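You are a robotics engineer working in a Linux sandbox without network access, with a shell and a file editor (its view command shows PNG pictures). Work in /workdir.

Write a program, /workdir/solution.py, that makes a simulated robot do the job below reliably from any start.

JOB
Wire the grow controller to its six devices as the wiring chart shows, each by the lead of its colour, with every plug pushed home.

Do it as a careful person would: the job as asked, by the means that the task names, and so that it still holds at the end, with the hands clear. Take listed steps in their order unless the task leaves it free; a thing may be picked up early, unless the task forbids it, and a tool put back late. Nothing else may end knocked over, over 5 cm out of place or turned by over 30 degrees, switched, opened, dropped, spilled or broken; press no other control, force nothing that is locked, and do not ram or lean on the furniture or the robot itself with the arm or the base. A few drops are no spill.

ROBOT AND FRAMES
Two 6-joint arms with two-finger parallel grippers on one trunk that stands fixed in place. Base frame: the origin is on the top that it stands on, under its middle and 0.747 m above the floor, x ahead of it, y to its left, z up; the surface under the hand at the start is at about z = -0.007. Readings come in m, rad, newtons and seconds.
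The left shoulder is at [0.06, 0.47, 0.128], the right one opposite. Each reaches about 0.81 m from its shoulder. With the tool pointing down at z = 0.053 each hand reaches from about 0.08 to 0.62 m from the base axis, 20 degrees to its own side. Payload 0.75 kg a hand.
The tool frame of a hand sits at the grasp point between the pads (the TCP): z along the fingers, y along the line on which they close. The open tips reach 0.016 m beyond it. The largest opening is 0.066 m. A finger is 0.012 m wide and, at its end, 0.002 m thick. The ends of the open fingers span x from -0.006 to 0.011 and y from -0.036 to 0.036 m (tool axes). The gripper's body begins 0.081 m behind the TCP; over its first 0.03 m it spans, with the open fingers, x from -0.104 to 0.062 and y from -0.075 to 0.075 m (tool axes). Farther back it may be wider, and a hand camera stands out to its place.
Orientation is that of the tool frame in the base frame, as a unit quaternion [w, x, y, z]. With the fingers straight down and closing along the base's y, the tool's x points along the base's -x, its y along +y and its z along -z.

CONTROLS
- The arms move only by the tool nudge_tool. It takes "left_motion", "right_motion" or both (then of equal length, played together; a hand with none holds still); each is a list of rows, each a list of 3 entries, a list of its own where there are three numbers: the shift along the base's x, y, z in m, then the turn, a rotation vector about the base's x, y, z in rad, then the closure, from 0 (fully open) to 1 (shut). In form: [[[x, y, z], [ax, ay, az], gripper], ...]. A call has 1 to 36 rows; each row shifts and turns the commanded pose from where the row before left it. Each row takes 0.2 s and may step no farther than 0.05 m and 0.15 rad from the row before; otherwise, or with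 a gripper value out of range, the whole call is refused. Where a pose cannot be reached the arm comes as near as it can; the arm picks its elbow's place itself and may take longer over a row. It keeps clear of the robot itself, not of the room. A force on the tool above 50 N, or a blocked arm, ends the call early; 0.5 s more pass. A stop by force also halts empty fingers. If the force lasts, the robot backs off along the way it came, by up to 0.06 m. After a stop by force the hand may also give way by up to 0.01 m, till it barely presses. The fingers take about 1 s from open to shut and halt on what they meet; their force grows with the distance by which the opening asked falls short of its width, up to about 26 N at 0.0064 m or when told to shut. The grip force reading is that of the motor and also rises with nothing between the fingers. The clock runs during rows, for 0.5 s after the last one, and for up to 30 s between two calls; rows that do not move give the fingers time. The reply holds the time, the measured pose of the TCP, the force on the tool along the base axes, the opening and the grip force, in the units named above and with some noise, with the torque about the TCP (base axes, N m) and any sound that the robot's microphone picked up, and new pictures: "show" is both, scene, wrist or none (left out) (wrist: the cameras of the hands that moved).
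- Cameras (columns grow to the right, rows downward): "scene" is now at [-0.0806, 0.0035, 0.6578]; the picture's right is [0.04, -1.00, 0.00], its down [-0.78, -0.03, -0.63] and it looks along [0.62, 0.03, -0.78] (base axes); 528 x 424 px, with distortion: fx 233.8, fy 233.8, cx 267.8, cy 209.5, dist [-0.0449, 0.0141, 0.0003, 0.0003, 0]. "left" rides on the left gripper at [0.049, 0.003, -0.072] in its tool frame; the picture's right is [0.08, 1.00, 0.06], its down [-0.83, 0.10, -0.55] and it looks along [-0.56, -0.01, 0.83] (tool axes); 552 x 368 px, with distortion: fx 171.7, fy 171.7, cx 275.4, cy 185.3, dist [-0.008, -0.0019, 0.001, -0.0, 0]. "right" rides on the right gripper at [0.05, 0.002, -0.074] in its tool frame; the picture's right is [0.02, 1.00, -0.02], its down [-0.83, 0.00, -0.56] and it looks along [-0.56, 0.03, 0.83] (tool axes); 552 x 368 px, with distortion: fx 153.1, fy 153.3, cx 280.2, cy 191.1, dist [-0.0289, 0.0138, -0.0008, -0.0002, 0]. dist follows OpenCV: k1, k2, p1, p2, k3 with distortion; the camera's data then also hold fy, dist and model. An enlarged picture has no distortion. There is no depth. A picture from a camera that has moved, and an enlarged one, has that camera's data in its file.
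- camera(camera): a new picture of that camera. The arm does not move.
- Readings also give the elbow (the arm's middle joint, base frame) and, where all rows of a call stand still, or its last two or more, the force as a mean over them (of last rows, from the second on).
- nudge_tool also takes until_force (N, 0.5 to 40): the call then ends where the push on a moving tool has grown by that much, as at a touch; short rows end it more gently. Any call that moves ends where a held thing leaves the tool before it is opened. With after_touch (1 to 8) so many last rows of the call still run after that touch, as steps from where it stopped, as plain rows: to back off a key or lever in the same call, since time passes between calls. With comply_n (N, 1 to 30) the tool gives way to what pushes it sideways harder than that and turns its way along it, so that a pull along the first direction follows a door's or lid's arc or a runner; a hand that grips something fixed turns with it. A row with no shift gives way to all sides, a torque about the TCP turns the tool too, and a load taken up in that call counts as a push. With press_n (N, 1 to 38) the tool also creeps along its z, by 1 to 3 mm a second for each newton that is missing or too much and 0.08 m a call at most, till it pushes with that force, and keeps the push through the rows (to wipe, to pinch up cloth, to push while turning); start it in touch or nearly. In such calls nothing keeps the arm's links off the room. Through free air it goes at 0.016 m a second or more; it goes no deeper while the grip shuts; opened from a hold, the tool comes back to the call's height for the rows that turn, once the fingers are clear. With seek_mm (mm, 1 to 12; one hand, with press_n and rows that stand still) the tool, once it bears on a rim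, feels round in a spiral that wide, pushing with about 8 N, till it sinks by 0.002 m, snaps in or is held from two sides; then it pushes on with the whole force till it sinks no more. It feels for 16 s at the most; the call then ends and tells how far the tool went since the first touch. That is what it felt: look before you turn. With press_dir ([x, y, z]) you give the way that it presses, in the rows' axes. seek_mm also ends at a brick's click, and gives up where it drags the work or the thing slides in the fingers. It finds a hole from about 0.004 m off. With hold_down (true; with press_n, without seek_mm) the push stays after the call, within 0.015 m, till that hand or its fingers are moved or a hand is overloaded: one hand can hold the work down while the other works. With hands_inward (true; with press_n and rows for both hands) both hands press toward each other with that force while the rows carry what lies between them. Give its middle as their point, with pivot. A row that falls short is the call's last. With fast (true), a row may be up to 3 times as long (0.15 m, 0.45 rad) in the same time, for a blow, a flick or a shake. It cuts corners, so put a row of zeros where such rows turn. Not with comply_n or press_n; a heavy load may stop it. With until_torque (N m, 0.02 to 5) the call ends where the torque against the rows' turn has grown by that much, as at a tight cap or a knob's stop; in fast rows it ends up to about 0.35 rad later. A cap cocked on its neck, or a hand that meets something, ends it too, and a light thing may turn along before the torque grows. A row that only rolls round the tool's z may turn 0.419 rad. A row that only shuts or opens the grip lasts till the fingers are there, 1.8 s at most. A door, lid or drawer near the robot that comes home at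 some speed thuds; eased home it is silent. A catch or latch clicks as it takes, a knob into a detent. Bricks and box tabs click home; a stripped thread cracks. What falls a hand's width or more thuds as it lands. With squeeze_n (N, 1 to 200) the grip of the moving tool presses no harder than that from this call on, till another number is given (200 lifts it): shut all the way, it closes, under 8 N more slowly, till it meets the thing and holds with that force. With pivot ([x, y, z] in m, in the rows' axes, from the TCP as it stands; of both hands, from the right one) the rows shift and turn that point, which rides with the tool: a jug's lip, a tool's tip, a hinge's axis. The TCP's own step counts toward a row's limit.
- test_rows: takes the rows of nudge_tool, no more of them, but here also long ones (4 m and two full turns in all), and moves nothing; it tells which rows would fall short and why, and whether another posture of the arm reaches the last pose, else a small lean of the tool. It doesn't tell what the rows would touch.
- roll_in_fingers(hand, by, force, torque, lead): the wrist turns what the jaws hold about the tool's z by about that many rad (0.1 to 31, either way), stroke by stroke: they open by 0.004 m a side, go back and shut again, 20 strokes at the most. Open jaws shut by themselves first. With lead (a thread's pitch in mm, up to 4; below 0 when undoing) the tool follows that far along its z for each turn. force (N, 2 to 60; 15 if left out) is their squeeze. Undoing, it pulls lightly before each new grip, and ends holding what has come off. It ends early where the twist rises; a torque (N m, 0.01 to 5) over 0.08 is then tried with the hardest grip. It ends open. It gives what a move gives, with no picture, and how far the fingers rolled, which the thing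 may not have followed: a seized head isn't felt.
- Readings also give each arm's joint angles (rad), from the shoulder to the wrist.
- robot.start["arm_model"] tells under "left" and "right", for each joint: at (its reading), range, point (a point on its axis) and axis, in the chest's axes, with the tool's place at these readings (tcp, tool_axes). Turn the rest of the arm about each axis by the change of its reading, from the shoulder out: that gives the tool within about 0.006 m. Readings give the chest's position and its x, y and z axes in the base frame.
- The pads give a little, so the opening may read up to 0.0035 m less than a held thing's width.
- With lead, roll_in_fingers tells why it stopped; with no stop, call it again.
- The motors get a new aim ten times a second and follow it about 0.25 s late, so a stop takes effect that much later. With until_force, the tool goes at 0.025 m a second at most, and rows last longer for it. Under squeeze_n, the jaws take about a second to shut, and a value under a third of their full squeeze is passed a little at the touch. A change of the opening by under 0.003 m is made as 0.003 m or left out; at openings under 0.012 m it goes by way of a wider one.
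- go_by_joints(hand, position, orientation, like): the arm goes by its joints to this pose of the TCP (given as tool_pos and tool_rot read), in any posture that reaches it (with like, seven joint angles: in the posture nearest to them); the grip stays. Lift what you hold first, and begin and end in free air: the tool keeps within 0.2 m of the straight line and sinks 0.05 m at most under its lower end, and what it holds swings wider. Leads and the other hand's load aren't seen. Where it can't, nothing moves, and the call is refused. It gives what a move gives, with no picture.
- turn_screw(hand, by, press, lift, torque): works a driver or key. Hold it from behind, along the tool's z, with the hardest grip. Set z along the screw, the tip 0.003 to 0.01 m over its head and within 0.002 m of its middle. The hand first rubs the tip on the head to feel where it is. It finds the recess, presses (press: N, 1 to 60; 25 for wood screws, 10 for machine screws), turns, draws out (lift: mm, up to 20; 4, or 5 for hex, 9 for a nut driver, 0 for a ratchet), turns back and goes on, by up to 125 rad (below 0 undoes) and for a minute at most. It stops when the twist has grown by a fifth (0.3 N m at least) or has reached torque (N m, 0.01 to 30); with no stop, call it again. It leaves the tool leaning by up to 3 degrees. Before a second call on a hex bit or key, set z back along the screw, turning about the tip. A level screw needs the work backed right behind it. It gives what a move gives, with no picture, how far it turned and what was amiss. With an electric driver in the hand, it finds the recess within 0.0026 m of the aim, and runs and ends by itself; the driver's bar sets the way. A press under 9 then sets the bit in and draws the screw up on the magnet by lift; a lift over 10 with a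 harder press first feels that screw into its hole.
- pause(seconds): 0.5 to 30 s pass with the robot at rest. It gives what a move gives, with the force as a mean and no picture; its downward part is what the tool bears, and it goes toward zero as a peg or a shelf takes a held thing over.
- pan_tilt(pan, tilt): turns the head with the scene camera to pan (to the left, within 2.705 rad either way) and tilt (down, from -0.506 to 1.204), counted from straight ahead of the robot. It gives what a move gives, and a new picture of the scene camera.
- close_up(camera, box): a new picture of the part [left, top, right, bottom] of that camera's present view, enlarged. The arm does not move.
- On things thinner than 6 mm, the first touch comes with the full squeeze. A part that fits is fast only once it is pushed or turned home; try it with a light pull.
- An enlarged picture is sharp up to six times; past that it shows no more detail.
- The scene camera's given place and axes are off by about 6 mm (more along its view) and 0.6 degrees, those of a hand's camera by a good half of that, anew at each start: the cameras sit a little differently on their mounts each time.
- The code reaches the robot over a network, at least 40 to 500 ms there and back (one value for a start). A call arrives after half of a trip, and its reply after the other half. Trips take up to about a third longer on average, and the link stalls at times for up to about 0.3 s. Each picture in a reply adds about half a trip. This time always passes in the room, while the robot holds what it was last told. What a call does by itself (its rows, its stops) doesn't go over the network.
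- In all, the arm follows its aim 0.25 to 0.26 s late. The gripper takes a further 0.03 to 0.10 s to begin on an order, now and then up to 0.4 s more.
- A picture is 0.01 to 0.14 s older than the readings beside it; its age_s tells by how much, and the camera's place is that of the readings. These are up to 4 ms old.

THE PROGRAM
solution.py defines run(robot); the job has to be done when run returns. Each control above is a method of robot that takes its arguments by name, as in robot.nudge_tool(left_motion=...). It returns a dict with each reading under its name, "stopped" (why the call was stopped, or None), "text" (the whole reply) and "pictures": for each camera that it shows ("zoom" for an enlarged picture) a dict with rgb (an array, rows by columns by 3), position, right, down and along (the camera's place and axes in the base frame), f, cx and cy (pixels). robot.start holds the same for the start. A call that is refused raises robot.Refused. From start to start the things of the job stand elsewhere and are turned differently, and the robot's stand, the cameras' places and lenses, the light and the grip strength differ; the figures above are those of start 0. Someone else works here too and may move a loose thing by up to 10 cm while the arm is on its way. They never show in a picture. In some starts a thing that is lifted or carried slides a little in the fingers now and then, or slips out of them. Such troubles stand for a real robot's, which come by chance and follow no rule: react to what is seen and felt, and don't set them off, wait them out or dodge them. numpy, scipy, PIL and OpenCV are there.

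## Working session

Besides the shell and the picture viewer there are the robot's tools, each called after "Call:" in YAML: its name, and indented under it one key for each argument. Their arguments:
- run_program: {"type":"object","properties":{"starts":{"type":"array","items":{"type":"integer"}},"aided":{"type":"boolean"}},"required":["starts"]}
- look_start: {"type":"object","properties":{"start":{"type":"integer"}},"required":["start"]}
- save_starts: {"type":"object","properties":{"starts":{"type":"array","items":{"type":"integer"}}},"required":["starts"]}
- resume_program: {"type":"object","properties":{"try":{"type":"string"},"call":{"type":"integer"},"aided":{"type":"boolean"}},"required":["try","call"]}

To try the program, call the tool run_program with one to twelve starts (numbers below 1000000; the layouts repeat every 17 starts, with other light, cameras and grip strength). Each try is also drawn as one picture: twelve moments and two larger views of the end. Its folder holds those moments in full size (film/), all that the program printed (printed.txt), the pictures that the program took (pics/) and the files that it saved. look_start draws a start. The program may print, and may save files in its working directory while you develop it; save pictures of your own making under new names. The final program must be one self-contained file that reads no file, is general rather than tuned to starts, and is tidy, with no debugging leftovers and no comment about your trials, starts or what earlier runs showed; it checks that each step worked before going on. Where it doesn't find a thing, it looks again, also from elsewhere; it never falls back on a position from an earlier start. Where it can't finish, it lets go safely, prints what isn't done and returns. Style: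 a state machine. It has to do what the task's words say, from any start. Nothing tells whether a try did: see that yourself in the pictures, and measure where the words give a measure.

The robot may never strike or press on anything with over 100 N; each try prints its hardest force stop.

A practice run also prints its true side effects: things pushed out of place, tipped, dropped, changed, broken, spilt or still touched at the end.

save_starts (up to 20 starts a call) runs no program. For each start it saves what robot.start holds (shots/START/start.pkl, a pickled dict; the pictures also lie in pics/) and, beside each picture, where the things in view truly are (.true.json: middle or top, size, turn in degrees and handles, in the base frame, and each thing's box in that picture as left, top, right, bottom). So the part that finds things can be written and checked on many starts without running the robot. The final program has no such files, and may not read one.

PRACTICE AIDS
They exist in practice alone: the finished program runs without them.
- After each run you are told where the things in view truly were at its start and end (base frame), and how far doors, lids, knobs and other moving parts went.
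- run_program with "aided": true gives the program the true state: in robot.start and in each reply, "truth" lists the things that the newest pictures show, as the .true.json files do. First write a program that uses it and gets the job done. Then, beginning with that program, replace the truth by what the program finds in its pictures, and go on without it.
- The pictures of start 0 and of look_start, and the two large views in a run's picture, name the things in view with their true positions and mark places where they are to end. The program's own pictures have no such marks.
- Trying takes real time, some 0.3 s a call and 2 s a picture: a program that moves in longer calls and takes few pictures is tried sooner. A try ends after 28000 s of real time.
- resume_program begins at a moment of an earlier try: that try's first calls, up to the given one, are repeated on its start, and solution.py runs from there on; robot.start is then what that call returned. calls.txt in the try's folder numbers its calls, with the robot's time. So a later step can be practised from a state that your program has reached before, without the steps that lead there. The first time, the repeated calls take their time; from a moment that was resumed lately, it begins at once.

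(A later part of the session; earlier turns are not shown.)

```bash
cd /workdir && cat src/70_job.py
```

```text
# ---------------------------------------------------------------- the job

HEAD_TILT = 0.92
TRAVEL_HEIGHT = 0.1                     # of the empty tool over the sockets
CARRY_HEIGHT = 0.045                    # of the tool with a plug
HOVER_HEIGHT = 0.05                     # over a grasp, for the last look
PLUG_GRIP, CABLE_GRIP = 0.0055, 0.003   # openings that hold a plug firmly and a cable lightly
SURE_SCORE = 0.62                       # from which on what looks like a plug is one
MAX_SETBACKS = 12                       # for one lead
MAX_REPEATS = 4                         # of a search, or of a step that has no alternative
MAX_ROUNDS = 80                         # of looking and grasping
AIMS = np.array([(0, 0), (0, 0), (0, 1.4), (0, -1.4), (1.4, 0), (-1.4, 0), (0, 2.8), (0, -2.8)]) * MM

# The state that takes over where one has not worked.
FALLBACKS = {"survey": "survey", "calibrate": "survey", "choose": "choose", "approach": "let_go",
             "draw": "let_go", "pick": "put_back", "regrip": "let_go", "carry": "lay_down",
             "enter": "back_off", "press_home": "grip_behind", "grip_behind": "back_off",
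             "shove_home": "let_go", "back_off": "let_go", "lay_down": "put_back",
             "put_back": "let_go", "let_go": "shake_off", "shake_off": "let_go"}


def straight(*forces):
    """Pushes on a plug, each a force and the plug's lean in pitch and yaw."""
    return [(force, (0, 0)) for force in forces]


def rocking(force, degrees):
    return [(force, degrees * DEG * np.array(way)) for way in ((0, 1), (0, -1), (1, 0), (-1, 0))]


class Job:
    """The state machine: each state is a method that returns the name of the next one."""

    def __init__(self, robot):
        self.head = Head(robot)
        self.arms = [Arm(robot, "left"), Arm(robot, "right")]
        self.calibration = self.wiring = None
        self.plugged = {}               # for each socket with a plug in it, how far that stands out
        self.home = set()               # the sockets whose plugs have snapped home
        self.troubles, self.rounds = Counter(), 0
        self.setbacks, self.clearings, self.searches = Counter(), Counter(), Counter()
        self.touches = []               # the heights at which fingers have met the table
        self.fruitless = []             # the grasps that have not led to a seated plug
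        self.planner = self.order = self.grasp = None
        self.taken = self.held = None   # the plug in the tool frame: as gripped, and as last seen
        self.only_clearing = False

    @property
    def rack(self):
        return self.calibration.rack

    @property
    def arm(self):
        return self.grasp.arm

    @property
    def colour(self):
        return self.grasp.lead.colour

    @property
    def table(self):
        return np.median(self.touches or [self.rack.centre[2] - SOCKET_HEIGHT])

    def above(self, place, height):
        """A place over another, at least so high over the sockets and well before the rack."""
        inward, left, up = self.rack.local(place)
        return self.rack.point(max(-inward, 0.06), left, max(up, height))

    def park(self, arm):
        """Takes the hand up and aside, out of the head's view and the other arm's way."""
        (place, axes), spot = arm.pose, np.array([0.30, arm.sign * 0.37, 0.28])
        if self.calibration and self.rack.local(place)[2] < TRAVEL_HEIGHT - 0.03:
            arm.move_near([place + 0.03 * UP, self.above(place, TRAVEL_HEIGHT)], axes, stride=0.025)
        if np.linalg.norm(place - spot) > 0.04:
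            arm.move(spot, hand_axes(0, 0))

    # ---- finding the rack

    def survey(self):
        for arm in self.arms:
            self.park(arm)
        for pan in np.roll((0.0, 0.15, -0.15), self.troubles["calibrate"]):
            self.head.aim(float(pan), HEAD_TILT)
            if self.find_rack(turn(UP * pan) @ [0.38, 0.0, SOCKET_HEIGHT - 0.003]):
                return "calibrate"
        raise Trouble("the sockets or the chart were not found")

    def find_rack(self, around):
        head = self.head
        row = find_port_row([head.look(around + [0, y, 0], 0.25) for y in (0.09, -0.09)], around)
        if row is None:
            return False
        along = unit(row[0] - row[-1])
        views = [head.look(row.mean(0) + left * along, 0.2) for left in (0.25, 0.0, -0.25)]
        found = find_sockets(views, row)
        if found is None:
            return False
        self.calibration = Calibration(head, self.arms, *found)
        for view in views:
            self.calibration.sight(head, view, 2 * MM)
        chart = head.look(chart_grid(self.rack, 0.01).mean((0, 1)), 0.45)
        self.wiring = read_chart(chart, self.rack)
        for arm in self.arms:
            arm.wall_side = self.rack.left
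            arm.elbow_limit = self.rack.centre @ self.rack.left + SIDE_ROOM - LINK_RADIUS - 8 * MM
        return self.wiring is not None

    def calibrate(self):
        for arm in self.arms:
            self.sight_fingers(arm)
            self.sight_controller(arm)
            self.sight_sockets(arm)
            if self.calibration.solve() > 3:
                raise Trouble(f"the {arm.side} arm's calibration does not fit")
            self.park(arm)
        return "choose"

    def viewpoint(self, arm, left, heading, low):
        """A pose from which the hand's camera shows the sockets round a point of the front."""
        axes = hand_axes(self.rack.heading + heading, WORK_TILT if low else 30 * DEG)
        if low:
            return self.rack.point(0.06, left, 0.03), axes
        sight = 0.24 * unit(np.array([-0.2, 0.0, 1.0]))
        return self.rack.point(0, left, 0) - axes @ (arm.mount_place + sight), axes

    def sight_fingers(self, arm):
        arm.move_near([self.rack.point(0.14, arm.sign * 0.15, 0.09)], hand_axes(self.rack.heading, 0))
        views = []
        for opening in (0.02, 0.045):
            arm.grip(opening)
            views.append(arm.look(arm.pose[0], 0.5))
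        arm.open_to(FULL_OPENING)
        locate_camera(arm, views)

    def sight_controller(self, arm):
        """Finds the controller's row anywhere in the hand's view, and then its holes closely."""
        calibration = self.calibration
        for left in (0.02, 0.06, -0.03):
            place, axes = self.viewpoint(arm, arm.sign * left, 0, low=False)
            arm.move_near([place], axes)
            view = arm.look(self.rack.centre, 0.65)
            row = find_port_row([view], self.rack.centre)
            if row is not None:
                calibration.add(arm, view, dict(enumerate(row)))
                calibration.solve()
                calibration.sightings.pop()
                calibration.sight(arm, arm.correct(view), 4 * MM)
                return
        raise Trouble(f"the {arm.side} camera does not find the controller")

    def sight_sockets(self, arm):
        for left, heading, low in ((0.08, 0.7, False), (0.08, -0.7, False), (0.2, 0.0, False),
                                   (0.29, 0.0, True), (0.12, 0.0, True), (0.0, 0.0, True)):
            pose = self.viewpoint(arm, arm.sign * left, arm.sign * heading, low)
            if reachable(arm, self.rack, *pose, gap=0.015):
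                arm.move(*pose)
                view = arm.look(self.rack.point(0, arm.sign * left, 0), 0.7)
                self.calibration.sight(arm, view, 8 * MM)
                self.calibration.solve()

    # ---- seeing how things stand

    def spots(self):
        """The places on the table where a lying plug's middle may be."""
        rack = self.rack
        origin = np.r_[rack.centre[:2], self.table + BODY_RADIUS * rack.scale]
        spots = plane_grid(origin, -rack.inward, rack.left, (BOARD_LIP + BODY_RADIUS, 0.42),
                           (-0.56, 0.56), 2 * MM).reshape(-1, 3)
        return spots[room_round(spots, footprints(self.arms)) > -0.01]

    def look_over_table(self):
        for arm in self.arms:
            self.park(arm)
        tiles = [((-0.035, 0.17), (left - 0.165, left + 0.165)) for left in (0.31, 0, -0.31)]
        tiles += [((0.2, 0.38), (left - 0.24, left + 0.24)) for left in (0.23, -0.23)]
        views = [self.head.cover([self.rack.point(*corner, -SOCKET_HEIGHT) for corner in product(*tile)])
                 for tile in tiles]
        return Sight(views, self.spots(), self.rack.scale)

    def look_from_hand(self, arm, point, half_width, radius=0.1):
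        view, spots = arm.look(point, half_width), self.spots()
        spots = spots[np.linalg.norm((spots - point)[:, :2], axis=1) < radius]
        spots = spots[~hidden_by_hand(arm, view, spots, 2 * MM) & (view.margin(spots) > 0)]
        if not len(spots):
            raise Trouble(f"the {arm.side} camera does not show the table")
        return Sight([view], spots, self.rack.scale)

    def search_views(self):
        """What the hands' cameras show from high over the table, one part after another."""
        for left, arm in product((0.13, 0.33), self.arms):
            middle = self.rack.point(0.15, arm.sign * left, -SOCKET_HEIGHT)
            arm.move_near([middle + 0.18 * UP], hand_axes(self.rack.heading, 0))
            sight = self.look_from_hand(arm, middle, 1.0, 0.3)
            self.park(arm)
            yield sight

    def find_leads(self, overview):
        """The leads as they lie, and the colours still sought. The hands look where the head fails."""
        leads = {}
        for sight in chain([overview], self.search_views()):
            for colour in self.wiring.keys() - leads.keys():
                lead = find_lead(sight, self.rack, colour, self.wiring[colour], self.plugged)
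                needed = SURE_SCORE - 0.04 * self.searches[colour]
                if lead and max(plug.score for plug in lead.plugs) > needed:
                    leads[colour] = lead
            missing = [colour for colour in self.wiring
                       if colour not in leads and self.searches[colour] < MAX_REPEATS]
            if not missing:
                break
        self.searches.update(missing)
        return [leads[colour] for colour in self.wiring if colour in leads], missing

    def inspect(self, sight):
        """Notes the plugs that have left their sockets or come loose in them."""
        shifts = {}
        for colour, sockets in self.wiring.items():
            for socket in self.plugged.keys() & sockets:
                before = self.plugged.pop(socket)
                now = sight.stand_out(seated_plug(self.rack, colour, socket))
                shifts[socket] = np.inf if now is None else now - before
                if now is not None:
                    self.plugged[socket] = now
        pops = sum(arm.heard.pop("pop", 0) for arm in self.arms)
        for rank, socket in enumerate(sorted(self.home, key=shifts.get, reverse=True)):
            if rank < pops or shifts[socket] > 1.8 * MM:
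                self.home.remove(socket)

    def choose(self):
        """Sees how all leads lie, and plans the next grasp."""
        self.grasp, self.rounds = None, self.rounds + 1
        if self.rounds > MAX_ROUNDS:
            return None
        sight = self.look_over_table()
        self.inspect(sight)
        leads, missing = self.find_leads(sight)
        self.planner = Planner(self.arms, self.rack, sight, leads, self.fruitless)
        to_do = [lead for lead in leads
                 if not self.home.issuperset(lead.sockets) and self.setbacks[lead.colour] < MAX_SETBACKS]
        if not to_do:
            return "choose" if missing else None
        self.order = self.planner.order(to_do, self.setbacks)
        lead = self.order[0]
        for socket in (self.plugged.keys() - self.home) & set(lead.sockets):
            self.grasp = self.planner.grasp_in_socket(lead, socket, self.plugged[socket])
            return "regrip"
        self.grasp, self.only_clearing = self.planner.next_grasp(self.order, self.clearings[lead.colour] < 4)
        if self.grasp is None:
            self.setbacks[lead.colour] += 3
            raise Trouble(f"the {lead.colour} lead is out of reach")
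        self.clearings[lead.colour] += self.only_clearing
        return "approach"

    # ---- taking a lead

    def approach(self):
        """Looks at the lead from close by, as it may have been moved, and sets the grasp right."""
        grasp, arm = self.grasp, self.arm
        arm.open_to(0.04)
        hover = grasp.place + HOVER_HEIGHT * UP
        arm.move_near([self.above(hover, TRAVEL_HEIGHT), hover], grasp.axes)
        sight = self.look_from_hand(arm, grasp.hold, 0.7)
        if grasp.draw is None:
            plug = sight.find_again(grasp.plug, self.head.view.place)
            if plug is not None:
                raised = plug.middle[2] > grasp.plug.middle[2] + 5 * MM
                self.grasp = grasp.off_the_table(plug) if raised else grasp.following(plug)
                return "pick"
        else:
            shift = sight.cable_shift(grasp.lead, grasp.hold)
            if shift is not None:
                self.grasp = replace(grasp, place=grasp.place + shift)
                return "draw"
        raise Trouble(f"the {self.colour} lead is not where it was seen")

    def set_fingers_down(self):
        """Lowers the open fingers round the lead; tells the height at which they met the table."""
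        grasp, arm = self.grasp, self.arm
        arm.open_to(grasp.opening)
        arm.move_near([grasp.place + 0.035 * UP], grasp.axes, stride=0.01)
        arm.move(grasp.place + 0.017 * UP, grasp.axes, stride=0.005)
        arm.move(grasp.place - 2 * MM * UP, grasp.axes, stride=0.005, trust=0)
        return self.table + arm.pose[0][2] - grasp.place[2]

    def draw(self):
        """Pulls a plug by its cable to where the fingers can get at it."""
        self.set_fingers_down()
        self.arm.grip(CABLE_GRIP)
        start = self.arm.pose[0] + 8 * MM * UP
        self.arm.move_near([start, start + self.grasp.draw], self.grasp.axes, stride=0.012)
        self.note_setback()
        return "let_go"

    @property
    def holds_plug(self):
        return -3.5 * MM < self.arm.opening - 2 * BODY_RADIUS * self.rack.scale < 0

    def take_hold(self):
        plug, arm = self.grasp.plug, self.arm
        arm.grip(PLUG_GRIP)
        if not self.holds_plug:
            arm.grip(PLUG_GRIP)
        if not self.holds_plug:
            raise Trouble(f"the fingers did not get the {self.colour} plug alone")
        arm.heard.pop("snap", 0)
        place, axes = arm.pose
        self.held = self.taken = replace(plug, middle=(plug.middle - place) @ axes * [1, 0, 1],
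                                         axis=unit(plug.axis @ axes * [1, 0, 1]))

    def pick(self):
        touch = self.set_fingers_down()
        self.take_hold()
        if self.grasp.on_table and touch < self.table + 4 * MM:
            self.touches.append(touch)
        if not (self.grasp.direct or self.only_clearing):
            self.note_setback()
        place = self.arm.pose[0]
        self.arm.move_near([place + 0.03 * UP, self.above(place, CARRY_HEIGHT)], self.grasp.axes, stride=0.02)
        return "carry" if self.grasp.direct and not self.only_clearing else "lay_down"

    def regrip(self):
        """Takes hold of a plug that is in its socket but not home."""
        grasp, arm = self.grasp, self.arm
        self.setbacks[self.colour] += 1
        arm.open_to(grasp.opening)
        hover = grasp.place - 0.03 * grasp.axes[:, 2]
        arm.move_near([self.above(hover, TRAVEL_HEIGHT), hover], grasp.axes)
        arm.move(grasp.place, grasp.axes, stride=0.005, trust=0)
        self.take_hold()
        return "press_home"

    # ---- plugging in

    def see_held(self):
        """Measures how the plug sits in the fingers, and checks that it has not slipped."""
        arm, (place, axes) = self.arm, self.arm.pose
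        if not self.holds_plug:
            raise Trouble(f"the {self.colour} plug has slipped")
        sight = self.look_from_hand(arm, place + axes @ self.taken.middle, 0.42)
        place, axes = arm.pose
        plug, has_slid = sight.find_held(
            replace(self.taken, middle=place + axes @ self.taken.middle, axis=axes @ self.taken.axis))
        self.held = replace(plug, middle=(plug.middle - place) @ axes, axis=plug.axis @ axes)
        if has_slid:
            raise Trouble(f"the {self.colour} plug has slid in the fingers")
        return sight.parts[0][0]

    @property
    def pin_length(self):
        return PIN_LENGTHS[HOLE_RADII.index(self.calibration.radii[self.grasp.socket])] * self.rack.scale

    def tip_in_hand(self):
        return self.held.along(BODY_HALF) + self.pin_length * self.held.axis

    def tip(self):
        place, axes = self.arm.pose
        return place + axes @ self.tip_in_hand()

    def tip_from_socket(self):
        """Where the plug's tip is: inward of, left of and above its socket's mouth."""
        return (self.tip() - self.rack.sockets[self.grasp.socket]) @ self.rack.axes

    def level_hold(self):
        """The hand's axes that hold the plug level and point it at the rack."""
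        x, y, z = self.held.axis
        return hand_axes(self.rack.heading - y, np.arctan2(z, -x))

    def poses_for_tip(self, *offsets):
        """The tool's places and axes that put the plug's tip inward of, left of and above its socket."""
        axes = self.level_hold()
        places = self.rack.sockets[self.grasp.socket] + np.array(offsets) @ self.rack.axes.T
        return places - axes @ self.tip_in_hand(), axes

    def move_tip(self, offsets, **options):
        self.arm.move(*self.poses_for_tip(*offsets), **options)

    def carry(self):
        self.arm.move_near(*self.poses_for_tip((-0.035, 0, 0.03)), stride=0.025)
        self.see_held()
        self.move_tip([(-0.025, 0, 0), (-0.014, 0, 0)], stride=0.007)
        self.calibration.sight(self.arm, self.see_held(), 4 * MM, [self.grasp.socket])
        self.calibration.solve()
        return "enter"

    def push(self, force, lean=None):
        """Pushes the plug along its socket, leaning it so in pitch and yaw, or else as it stands."""
        axes = self.arm.pose[1] if lean is None else turn(self.rack.axes @ [0, *lean]) @ self.level_hold()
        on_pin = self.tip() - self.pin_length / 3 * self.rack.inward
        return self.arm.push(on_pin, self.rack.inward, force, axes)

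    def push_until(self, pushes, done):
        """Goes through pushes till the pin's depth is done, or a snap is heard; tells whether."""
        limit = np.inf
        for force, lean in pushes:
            if self.arm.heard["snap"]:
                return True
            if self.push(np.clip(force, -limit, limit), lean):
                limit = min(limit, abs(force)) - 2
            if done(self.tip_from_socket()[0]):
                return True
        return self.arm.heard["snap"] > 0

    def enter(self):
        """Runs the pin into the socket's mouth, trying round it if it stays on the rim."""
        def inside(depth):
            return depth > 4 * MM

        for aim in AIMS:
            for trust in (1.0, 0.5, 0.5):
                self.move_tip([(-0.016, *aim), (-0.004, *aim)], stride=0.003, trust=trust)
                if np.linalg.norm(self.tip_from_socket()[1:] - aim) < 0.7 * MM:
                    break
            self.move_tip([(-0.012, *aim), (0.003, *aim)], stride=0.003, trust=0)
            if (self.push_until(straight(3, 6, 8), inside) or self.tip_from_socket()[0] > 2 * MM
                    and self.push_until(rocking(8, 2), inside)):
                self.plugged[self.grasp.socket] = 1.5 * MM
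                return "press_home"
            blocked = self.tip_from_socket()[0] < -2 * MM
            self.push(0)
            if blocked:
                break
        raise Trouble(f"the {self.colour} plug does not find its socket")

    def snap_in(self, pushes, overrun):
        """Pushes till the plug snaps in; stops where the hand gets so far beyond its place without."""
        self.push_until(pushes, lambda depth: depth > self.pin_length + overrun)
        if not self.arm.heard.pop("snap", 0):
            self.push(0)
            raise Trouble(f"the {self.colour} plug has not snapped in")
        self.push(12)
        self.push(0)
        self.plugged[self.grasp.socket] = 1.5 * MM
        self.home.add(self.grasp.socket)
        return "let_go"

    def press_home(self):
        """Pushes ever harder, rocking the plug in case it binds, as long as the pads hold it."""
        before_fingers = (self.held.along(BODY_HALF) - FINGER_END) @ self.held.axis - 4.5 * MM
        self.arm.open_to(0.0)
        return self.snap_in(straight(8, 10, 12, 14) + rocking(14, 2) + straight(17) + rocking(17, 4),
                            min(2 * MM, before_fingers))

    def grip_behind(self):
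        """Shifts the fingers onto the relief, where they bear on the body's back and cannot slide."""
        arm, rack = self.arm, self.rack
        seated = seated_plug(rack, self.colour, self.grasp.socket)
        stand_out = self.look_from_hand(arm, seated.along(-0.01), 0.55).held_stand_out(seated)
        if stand_out is None or stand_out > self.pin_length - 2 * MM:
            raise Trouble(f"the {self.colour} plug is not in its socket")
        arm.grip(arm.opening + 0.007)
        axes, depth = hand_axes(rack.heading, WORK_TILT), self.pin_length - stand_out
        ahead = (BODY_HALF + 4.5 * MM) * rack.inward + 5 * MM * UP
        self.held = replace(seated, middle=FINGER_END + ahead @ axes, axis=rack.inward @ axes)
        self.move_tip([(depth - 0.012, 0, 0), (depth - 0.002, 0, 0)], stride=0.003, trust=0.5)
        arm.grip(PLUG_GRIP)
        return "shove_home"

    def shove_home(self):
        return self.snap_in(straight(4, 8, 11, 14, 17) + rocking(17, 3) + straight(20, 23, 26), 5 * MM)

    def back_off(self):
        """Draws the plug out of the socket's mouth."""
        pulls = straight(-4, -8) + rocking(-8, 2) + rocking(-13, 4)
        free = self.push_until(pulls, lambda depth: depth < 0)
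        self.push(0)
        self.arm.heard.pop("pop", 0)
        if self.arm.heard["snap"]:
            return "press_home"
        if not free:
            raise Trouble(f"the {self.colour} plug sticks in its socket")
        self.plugged.pop(self.grasp.socket, None)
        place, axes = self.arm.pose
        self.arm.move_near([place - 0.02 * self.rack.inward], axes, stride=0.01)
        return "lay_down"

    # ---- putting down

    def lower_onto(self, place, axes):
        over = [self.above(spot, CARRY_HEIGHT) for spot in (self.arm.pose[0], place)]
        self.arm.move_near([*over, place + 0.015 * UP], axes, stride=0.02)
        self.arm.move(place, axes, stride=0.005, trust=0)
        return "let_go"

    def lay_down(self):
        """Lays the plug on a clear patch, pointing at the rack, where it can be taken later."""
        for spot in self.planner.resting_places(self.grasp, self.order)[:1500]:
            there = self.grasp.following(replace(self.grasp.plug, middle=spot, axis=self.rack.inward))
            if reachable(self.arm, self.rack, there.place, there.axes, 0.01):
                sunk = max(there.axes[2] @ (self.taken.middle - self.held.middle), 0)
                return self.lower_onto(there.place + sunk * UP, there.axes)
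        raise Trouble(f"there is no room to lay the {self.colour} plug down")

    def put_back(self):
        return self.lower_onto(self.grasp.place + 2 * MM * UP, self.grasp.axes)

    def let_go(self):
        self.held = None
        self.arm.grip(max(self.arm.opening + 0.01, 0.02))
        self.park(self.arm)
        return "choose"

    def shake_off(self):
        """Gives way to a cable that has caught on the fingers, and opens them wide."""
        place, axes = self.arm.pose
        slack = min(0.03, place[2] - self.table - 0.03)
        self.arm.move_near([place - slack * UP], axes, stride=0.01, trust=0)
        self.arm.grip(0.04)
        return "let_go"

    # ---- troubles and the end

    def note_setback(self):
        self.setbacks[self.colour] += 1
        self.fruitless.append(self.grasp)

    def recover(self, state):
        """Counts a setback, and tells the state that goes on after one that has not worked."""
        self.troubles[state] += 1
        if state in ("survey", "calibrate", "let_go") and self.troubles[state] > MAX_REPEATS:
            return None
        if self.grasp is None or state == "press_home":
            return FALLBACKS[state]
        self.note_setback()
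        needs_plug = FALLBACKS[state] in ("back_off", "lay_down", "put_back")
        if needs_plug and not (self.held and PLUG_GRIP + MM < self.arm.opening < 2.4 * BODY_RADIUS):
            return "let_go"
        return FALLBACKS[state]

    def report(self):
        if self.wiring is None:
            print("Not done: no lead is plugged in")
        for colour, sockets in (self.wiring or {}).items():
            for socket, where in zip(sockets, ("the controller", "its device")):
                if socket not in self.home:
                    print(f"Not done: the {colour} lead is not home in {where}")


def run(robot):
    job, state = Job(robot), "survey"
    while state:
        try:
            state = getattr(job, state)()
        except (Trouble, robot.Refused) as trouble:
            print(trouble)
            state = job.recover(state)
    job.report()
```

```bash
cd /workdir && cat src/10_base.py src/30_arm.py src/35_room.py
```

```text
"""Wire the grow controller to its six devices as the wiring chart shows.

The head camera finds the sockets and reads the chart. Each arm then calibrates itself on
the sockets with its hand camera. A state machine takes the plugs one by one from the table
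to their sockets, checks every step by eye or by feel, and inspects all twelve at the end.
"""
from collections import Counter
from dataclasses import dataclass, replace
from functools import partial
from itertools import chain, islice, permutations, product

import cv2
import numpy as np
from scipy import ndimage
from scipy.optimize import least_squares, linear_sum_assignment, minimize
from scipy.spatial.distance import cdist
from scipy.spatial.transform import Rotation

UP = np.array([0.0, 0.0, 1.0])
DEG = np.pi / 180
MM = 0.001


class Trouble(Exception):
    """A step did not work; the state machine decides how to go on."""


# ---------------------------------------------------------------- geometry and pictures

def unit(v):
    return v / np.linalg.norm(v, axis=-1, keepdims=True)


def turn(rotvec):
    return Rotation.from_rotvec(rotvec).as_matrix()


def turn_between(a, b):
    """The rotation vector that takes orientation a to orientation b."""
    return Rotation.from_matrix(b @ a.T).as_rotvec()


def wrap(angle):
    return (angle + np.pi) % (2 * np.pi) - np.pi


def level(heading):
    return np.stack([np.cos(heading), np.sin(heading), np.zeros_like(heading)], axis=-1)


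def hand_axes(heading, tilt, roll=0.0):
    """Fingers down, leaning ahead by tilt and rolled about the heading."""
    return (turn(UP * heading) @ turn([roll, 0, 0]) @ turn([0, -tilt, 0])
            @ np.diag([-1.0, 1.0, -1.0]))


def plane_grid(origin, down, right, rows, columns, step):
    """Points of a plane, as an image: rows and columns are (from, to) along its two axes."""
    a = np.arange(rows[0], rows[1] + step / 2, step)
    b = np.arange(columns[0], columns[1] + step / 2, step)
    return origin + a[:, None, None] * np.asarray(down) + b[None, :, None] * np.asarray(right)


def blur(image, sigma):
    return cv2.GaussianBlur(np.ascontiguousarray(image, np.float32), (0, 0), sigma)


def disc(radius):
    size = 2 * int(round(radius)) + 1
    return cv2.getStructuringElement(cv2.MORPH_ELLIPSE, (size, size))


def peak_of(score):
    return np.unravel_index(np.argmax(score), score.shape)


class View:
    """An undistorted picture with the place and the axes of its camera."""

    def __init__(self, picture):
        self.rgb = picture["rgb"]
        self.f = picture["f"]
        self.centre = np.array([picture["cx"], picture["cy"]]) - 0.5
        self.read_place = np.array(picture["position"], float)
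        axes = np.column_stack([picture[name] for name in ("right", "down", "along")])
        self.read_axes = Rotation.from_matrix(axes).as_matrix()
        self.place, self.axes = self.read_place, self.read_axes
        self.joints = self.opening = None

    def project(self, points):
        local = (points - self.place) @ self.axes
        return self.centre + self.f * local[..., :2] / np.maximum(local[..., 2:], 1e-4)

    def pixel_at(self, point):
        return np.linalg.norm(point - self.place) / self.f

    def margin(self, points):
        """How many pixels the points lie inside the picture; below zero outside."""
        pixels = self.project(points)
        return np.minimum(pixels, np.array(self.rgb.shape[1::-1]) - 1 - pixels).min(-1)

    def sample(self, points, image=None):
        """The picture, or an image made from it, at a two-dimensional array of points."""
        image = self.rgb.astype(np.float32) if image is None else image
        pixels = np.clip(self.project(points), -9, 9999).astype(np.float32)
        return cv2.remap(image, pixels, None, cv2.INTER_LINEAR, borderMode=cv2.BORDER_REPLICATE)

    def values(self, points, image):
        """A one-channel image made from the picture, at any points; zero outside."""
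        return ndimage.map_coordinates(image, np.moveaxis(self.project(points), -1, 0)[::-1], order=1)


def mosaic(views, points):
    """The points' colours, each from the view that holds it best, and where any view does."""
    image = np.zeros(points.shape, np.float32)
    best = np.zeros(points.shape[:2])
    for view in views:
        margin = view.margin(points)
        better = margin > best
        image[better] = view.sample(points)[better]
        best[better] = margin[better]
    return image, best > 0


def close_up(robot, camera, direction, half_width):
    """An enlarged picture round a direction (camera axes), half_width wide as a tangent."""
    lens = robot.start["pictures"][camera]
    size = np.array(lens["rgb"].shape[1::-1], float)
    flat = direction[:2] / max(direction[2], 0.2 * np.linalg.norm(direction))
    k1, k2 = lens["dist"][:2] if "dist" in lens else (0.0, 0.0)
    square = min(flat @ flat, 2.0)
    middle = [lens["cx"], lens["cy"]] + lens["f"] * flat * (1 + k1 * square + k2 * square ** 2)
    half = min(half_width * lens["f"], size[0] / 2) * size / size[0]
    middle = np.clip(middle, half, size - half)
    box = [float(value) for value in np.r_[middle - half, middle + half]]
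    return View(robot.close_up(camera=camera, box=box)["pictures"]["zoom"])


class Head:
    """The scene camera, with the correction of its pose that calibration finds."""

    def __init__(self, robot):
        self.robot = robot
        self.error = np.zeros(6)
        self.view = None

    def aim(self, pan, tilt):
        self.view = View(self.robot.pan_tilt(pan=pan, tilt=tilt)["pictures"]["scene"])

    def camera_pose(self, view, error):
        return view.read_place + view.read_axes @ error[3:], view.read_axes @ turn(error[:3])

    def correct(self, view):
        view.place, view.axes = self.camera_pose(view, self.error)
        return view

    def look(self, point, half_width):
        self.correct(self.view)
        direction = (point - self.view.place) @ self.view.axes
        return self.correct(close_up(self.robot, "scene", direction, half_width))

    def cover(self, points):
        """The closest view that holds all the points."""
        self.correct(self.view)
        local = (np.array(points) - self.view.place) @ self.view.axes
        low, high = np.percentile(local / local[:, 2:], (0, 100), axis=0)
        rows, columns = self.view.rgb.shape[:2]
        half_width = ((high - low) * [1, columns / rows, 0]).max() / 2
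        return self.correct(close_up(self.robot, "scene", (low + high) / 2, half_width))


# ---------------------------------------------------------------- the arms

JOINTS = [0, 1, 3, 4, 5, 6]             # the entries of the readings that are real joints
FULL_OPENING = 0.066
FINGER_END = np.array([0.004, 0.0, 0.0155])     # the middle of the tips' edges, tool frame
JOINT_FRICTION = np.array([0.003, 0.016, 0.0055, 0.004, 0.005, 0.003])    # rad of command
JOINT_SAG = np.array([0.0, 0.002, -0.01, 0.0, 0.0, 0.0])
JOINT_STIFFNESS = np.array([140.0, 140.0, 330.0, 28.0, 55.0, 10.0])         # N m per rad
MAX_ROWS = 36


class Chain:
    """The kinematics of one arm."""

    def __init__(self, model, chest):
        self.axis = unit(np.array(model["axis"], float)[JOINTS])
        self.point = np.array(model["point"])[JOINTS] + chest
        self.at = np.array(model["at"])[JOINTS]
        self.low, self.high = np.array(model["range"])[JOINTS].T
        self.tcp = np.array(model["tcp"]) + chest
        self.tool_axes = Rotation.from_matrix(np.transpose(model["tool_axes"])).as_matrix()
        self.cross = np.cross(np.eye(3), self.axis[:, None])

    def links(self, joints):
        """The tool's place and axes, and a point on each joint's axis with its direction."""
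        angle = (joints - self.at)[:, None, None]
        turns = (np.eye(3) + np.sin(angle) * self.cross
                 + (1 - np.cos(angle)) * self.cross @ self.cross)
        rotation, shift, points, axes = np.eye(3), np.zeros(3), [], []
        for point, axis, own in zip(self.point, self.axis, turns):
            points.append(rotation @ point + shift)
            axes.append(rotation @ axis)
            rotation = rotation @ own
            shift = points[-1] - rotation @ point
        return (rotation @ self.tcp + shift, rotation @ self.tool_axes,
                np.array(points), np.array(axes))

    def miss(self, joints, place, axes):
        """What is left from these joints to a pose, and how each joint changes the pose."""
        now_place, now_axes, points, directions = self.links(joints)
        jacobian = np.hstack([np.cross(directions, now_place - points), directions]).T
        return np.r_[place - now_place, turn_between(now_axes, axes)], jacobian

    def refine(self, joints, place, axes):
        """Coarsely read joints, brought to agree with the tool's finely read pose."""
        miss, jacobian = self.miss(joints, place, axes)
        weighted = jacobian.T / np.repeat([0.1 * MM, 0.0006], 3) ** 2
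        return joints + np.linalg.solve(weighted @ jacobian + np.eye(6) / 0.002 ** 2,
                                        weighted @ miss)

    def solve(self, place, axes, seed):
        """The joints for a pose, or None where it is out of reach."""
        joints = seed.copy()
        twist = self.links(seed)[1].T @ axes
        joints[5] += (np.arctan2(twist[1, 0] - twist[0, 1], twist[0, 0] + twist[1, 1])
                      * np.sign(self.axis[5] @ self.tool_axes[:, 2]))
        for _ in range(25):
            miss, jacobian = self.miss(joints, place, axes)
            if np.abs(miss).max() < 1e-6:
                joints[5] = wrap(joints[5])
                return joints if self.room(joints) > 0 else None
            step = np.linalg.solve(jacobian.T @ jacobian + 1e-7 * np.eye(6), jacobian.T @ miss)
            joints += step / max(1.0, np.abs(step).max() / 0.4)
        return None

    def room(self, joints):
        return np.minimum(joints - self.low, self.high - joints).min()


def lead_of(joints, senses):
    """How far the command leads joints that turn in these senses, by friction and by sag."""
    lean = np.sin(joints[..., 1:2]) * np.eye(6)[1]
    return senses * (JOINT_FRICTION + 0.005 * lean) + JOINT_SAG - 0.017 * lean


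class Arm:
    """One arm with its hand camera. Poses are true ones, as far as calibration knows them.

    error: the joints' offsets, the camera's turn about the fingertips, and shifts of the
    shoulder and of the tool.
    """

    def __init__(self, robot, side):
        self.robot, self.side = robot, side
        self.sign = 1 if side == "left" else -1
        self.chain = Chain(robot.start["arm_model"][side], robot.start["chest position"])
        self.error = np.zeros(15)
        self.closure = 0.0
        self.heard = Counter()
        self.wall_side, self.elbow_limit = np.zeros(3), np.inf
        self.read(robot.start)
        self.command = self.joints.copy()
        camera = View(robot.start["pictures"][side])
        self.read_mount_place = (camera.place - self.chain.tcp) @ self.chain.tool_axes
        self.mount_place = self.read_mount_place
        self.mount_axes = self.chain.tool_axes.T @ camera.axes

    def read(self, reply):
        joints = np.array(reply[f"{self.side}_joint angles"], float)[JOINTS]
        axes = Rotation.from_quat(np.roll(reply[f"{self.side}_tool_rot"], -1)).as_matrix()
        self.joints = self.chain.refine(joints, reply[f"{self.side}_tool_pos"], axes)
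        self.opening = reply[f"{self.side}_grip_width"]
        self.heard.update({sound: str(reply.get("heard")).count(sound) for sound in ("snap", "pop")})

    def pose_at(self, joints, error):
        place, axes = self.chain.links(joints + error[:6])[:2]
        return place + error[9:12] + axes @ error[12:], axes

    @property
    def pose(self):
        return self.pose_at(self.joints, self.error)

    def joints_for(self, place, axes, seed=None):
        seed = self.chain.at if seed is None else seed
        joints = self.chain.solve(place - self.error[9:12] - axes @ self.error[12:], axes,
                                  seed + self.error[:6])
        return None if joints is None else joints - self.error[:6]

    def within_reach(self, place, axes):
        """The place itself, or else one a little nearer, lower or farther from the wall."""
        homeward = unit((self.chain.point[0] - place) * [1, 1, 0])
        shifts = [back * homeward - down * UP for back, down in product(range(13), range(3))]
        shifts += [-aside * self.wall_side for aside in range(1, 10)]
        for shift in sorted(shifts, key=lambda shift: np.linalg.norm(shift[:2]) - 3 * shift[2]):
            joints = self.joints_for(place + 0.01 * shift, axes)
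            if joints is not None and self.chain.room(joints) > 0.03:
                elbow = self.chain.links(joints + self.error[:6])[2][2]
                if elbow @ self.wall_side < self.elbow_limit:
                    return place + 0.01 * shift
        return place

    def camera_pose(self, view, error):
        place, axes = self.pose_at(view.joints, error)
        twist = turn(error[6:9])
        mount_place = FINGER_END + twist @ (self.mount_place - FINGER_END)
        return place + axes @ mount_place, axes @ twist @ self.mount_axes

    def correct(self, view):
        view.place, view.axes = self.camera_pose(view, self.error)
        return view

    def look(self, point, half_width):
        place, axes = self.pose
        direction = ((point - place) @ axes - self.mount_place) @ self.mount_axes
        view = close_up(self.robot, self.side, direction, half_width)
        axes = view.read_axes @ self.mount_axes.T
        place = view.read_place - axes @ self.read_mount_place
        view.joints = self.joints = self.chain.refine(self.joints, place, axes)
        view.opening = self.opening
        return self.correct(view)

    def send(self, commands, **options):
        """Plays joint commands as rows; tells why the robot stopped, or None."""
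        poses = [self.chain.links(joints)[:2] for joints in [self.command, *commands]]
        rows = []
        for a, b in zip(poses, poses[1:]):
            shift, twist = b[0] - a[0], turn_between(a[1], b[1])
            parts = 1 + int(max(np.linalg.norm(shift) / 0.048, np.linalg.norm(twist) / 0.145))
            rows += [[(shift / parts).tolist(), (twist / parts).tolist(), self.closure]] * parts
        for first in range(0, len(rows), MAX_ROWS):
            motion = {f"{self.side}_motion": rows[first:first + MAX_ROWS]}
            reply = self.robot.nudge_tool(**motion, **options)
            self.read(reply)
            if reply["stopped"]:
                self.command = self.joints.copy()
                return reply["stopped"]
        self.command = commands[-1]
        return None

    def path(self, joints, place, axes, stride):
        """Joints along a straight line to a pose, easing off toward its end."""
        goal = self.joints_for(place, axes)
        if goal is None:
            raise Trouble(f"the {self.side} hand cannot reach there")
        start, start_axes = self.pose_at(joints, self.error)
        length = max(np.linalg.norm(place - start) / stride, np.abs(goal - joints).max() / 0.11,
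                     np.linalg.norm(turn_between(start_axes, axes)) / 0.11)
        speeds = np.r_[np.ones(int(length)), 0.65, 0.3, 0.05]
        path = []
        for part in np.cumsum(speeds) / speeds.sum():
            between = joints + part * (goal - joints)
            straight = self.joints_for(start + part * (place - start),
                                       self.pose_at(between, self.error)[1], between)
            path.append(between if straight is None else straight)
        return path

    def move(self, places, axes, stride=0.035, trust=1.0):
        """Moves straight to a place, or through several, with the joints' play made up for.

        Where the arm comes to rest tells where its command lies. trust is how far to go by
        that: 0 for a move that may end in touch with something.
        """
        *way, goal = np.reshape(places, (-1, 3))
        path = [self.joints]
        for place in [*(self.within_reach(place, axes) for place in way), goal]:
            path += self.path(path[-1], place, axes, stride)
        path = np.array(path[1:])
        rest = lead_of(self.joints, 0)
        sense = np.clip((self.command - self.joints - rest) / (lead_of(self.joints, 1) - rest), -1, 1)
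        senses = []
        for step in np.diff(path, axis=0, prepend=[self.joints]):
            sense = np.clip(sense + step / 0.001, -1, 1)
            senses.append(sense)
        stopped = self.send(path + lead_of(path, np.array(senses)))
        if stopped:
            raise Trouble(f"the {self.side} arm was stopped: {stopped}")
        self.command = self.command + trust * (self.joints - path[-1])

    def move_near(self, places, axes, **options):
        """Moves through places in free air, as near to them as it can."""
        self.move([*places[:-1], self.within_reach(places[-1], axes)], axes, **options)

    def push(self, point, direction, force, axes):
        """Bears on what is held with a force through a point, and turns about that point to axes.

        Sideways the arm is slack. Tells why the robot stopped, or None.
        """
        true_joints = self.joints + self.error[:6]
        jacobian = self.chain.miss(true_joints, *self.chain.links(true_joints)[:2])[1]
        lever, twist = point - self.pose[0], turn_between(self.pose[1], axes)
        swing = np.linalg.solve(jacobian, np.r_[np.cross(lever, twist), twist])
        rates = np.linalg.solve(jacobian, np.r_[direction, 0, 0, 0]) * np.sign(force)
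        torques = force * jacobian.T @ np.r_[direction, np.cross(lever, direction)]
        strained = self.joints + swing + torques / JOINT_STIFFNESS
        turning, bearing = (strained + lead_of(self.joints, np.clip(senses, -1, 1))
                            for senses in (swing / 0.002 + 2 * rates, 4 * rates))
        rows = 1 + int(np.abs(turning - self.command).max() / 0.025)
        return self.send([*np.linspace(self.command, turning, rows + 1)[1:], bearing])

    def open_to(self, opening):
        """Sets the opening for the rows to come."""
        self.closure = float(np.clip(1 - opening / FULL_OPENING, 0, 1))

    def grip(self, opening):
        rows = 2 + int(5 * abs(opening - self.opening) / FULL_OPENING)
        self.open_to(opening)
        if self.send([self.command] * rows):
            self.send([self.command] * rows)


SIDE_ROOM = 0.60                        # the table reaches so far to the left of the rack's middle
CONTROLLER_SIZE = (0.106, 0.037)        # half its width, and its height over the sockets
DEVICE_SIZES = [(0.036, height) for height in (0.028, 0.093, 0.03, 0.06, 0.068, 0.033)]
LINK_RADIUS = 0.04
POLE_RADIUS, FOOT_RADIUS = 0.055, 0.16  # of the head's pole and of an arm's foot
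HAND = MM * np.array([                  # fingers, their rail, the camera and the motor's box
    *product((-11, 20), (-20, 20), (-16,)), *product((-25, 30), (-32, 0, 32), (-48,)),
    *product((-20, 24), range(-75, 76, 25), (-75, -100)), *product((65,), (-10, 10), (-74, -95)),
    *product((-104, -60), (-28, 0, 28), (-97,)), *product((-114,), (-28, 0, 28), (-122, -140))])


def box_distance(points, low, high):
    beyond = np.maximum(low - points, points - high)
    return np.linalg.norm(np.maximum(beyond, 0), axis=-1) + np.minimum(beyond.max(-1), 0)


def clearance(arm, rack, joints):
    """The least gap between the arm, without its fingertips, and what stands round it."""
    place, axes, pivots, _ = arm.chain.links(joints + arm.error[:6])
    links = np.vstack([np.linspace(pivots[2], pivots[4], 5), (place + 3 * pivots[4]) / 4])
    points = rack.local(np.vstack([place + HAND @ axes.T, links]))
    middles = [0.0, *rack.local(rack.sockets[6:])[:, 1]]
    boxes = [box_distance(points, [0, middle - half, -1], [1, middle + half, height])
             for middle, (half, height) in zip(middles, [CONTROLLER_SIZE, *DEVICE_SIZES])]
    on_chart = (points - [CHART_FOOT[0], 0, CHART_FOOT[1]]) @ turn([0, CHART_LEAN, 0])
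    chart = box_distance(on_chart, [-0.02, -0.25, -1], [1, 0.25, 0.32])
    pole = np.linalg.norm((points - rack.local(np.zeros(3)))[:, :2], axis=1) - POLE_RADIUS
    gaps = np.min([*boxes, chart, pole, points[:, 2] + SOCKET_HEIGHT, SIDE_ROOM - points[:, 1]], axis=0)
    return min(gaps[:len(HAND)].min(), gaps[len(HAND):].min() - LINK_RADIUS)


def reachable(arm, rack, place, axes, gap):
    joints = arm.joints_for(place, axes)
    return (joints is not None and arm.chain.room(joints) > 0.08
            and clearance(arm, rack, joints) > gap)


def footprints(arms):
    """What the robot stands on, as rows of (x, y, radius)."""
    return np.array([(0, 0, POLE_RADIUS), *((*arm.chain.point[0, :2], FOOT_RADIUS) for arm in arms)])


def room_round(points, discs):
    """How far each point lies, seen from above, from the nearest of some discs (x, y, radius)."""
    return (cdist(points[:, :2], discs[:, :2]) - discs[:, 2]).min(1)


def within_easy_reach(arm, rack, spots):
    """Whether an arm can take a plug that points at the rack from each of many spots."""
    shoulder = arm.chain.point[0] * [1, 1, 0]
    to_wrist = (spots - 0.07 * rack.inward) * [1, 1, 0] - shoulder
    distance = np.linalg.norm(to_wrist, axis=1)
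    passing = np.clip(to_wrist @ -shoulder / distance ** 2, 0, 1)
    from_pole = np.linalg.norm(shoulder + passing[:, None] * to_wrist, axis=1)
    return (distance > 0.17) & (distance < 0.56) & (from_pole > POLE_RADIUS + LINK_RADIUS + 0.025)
```

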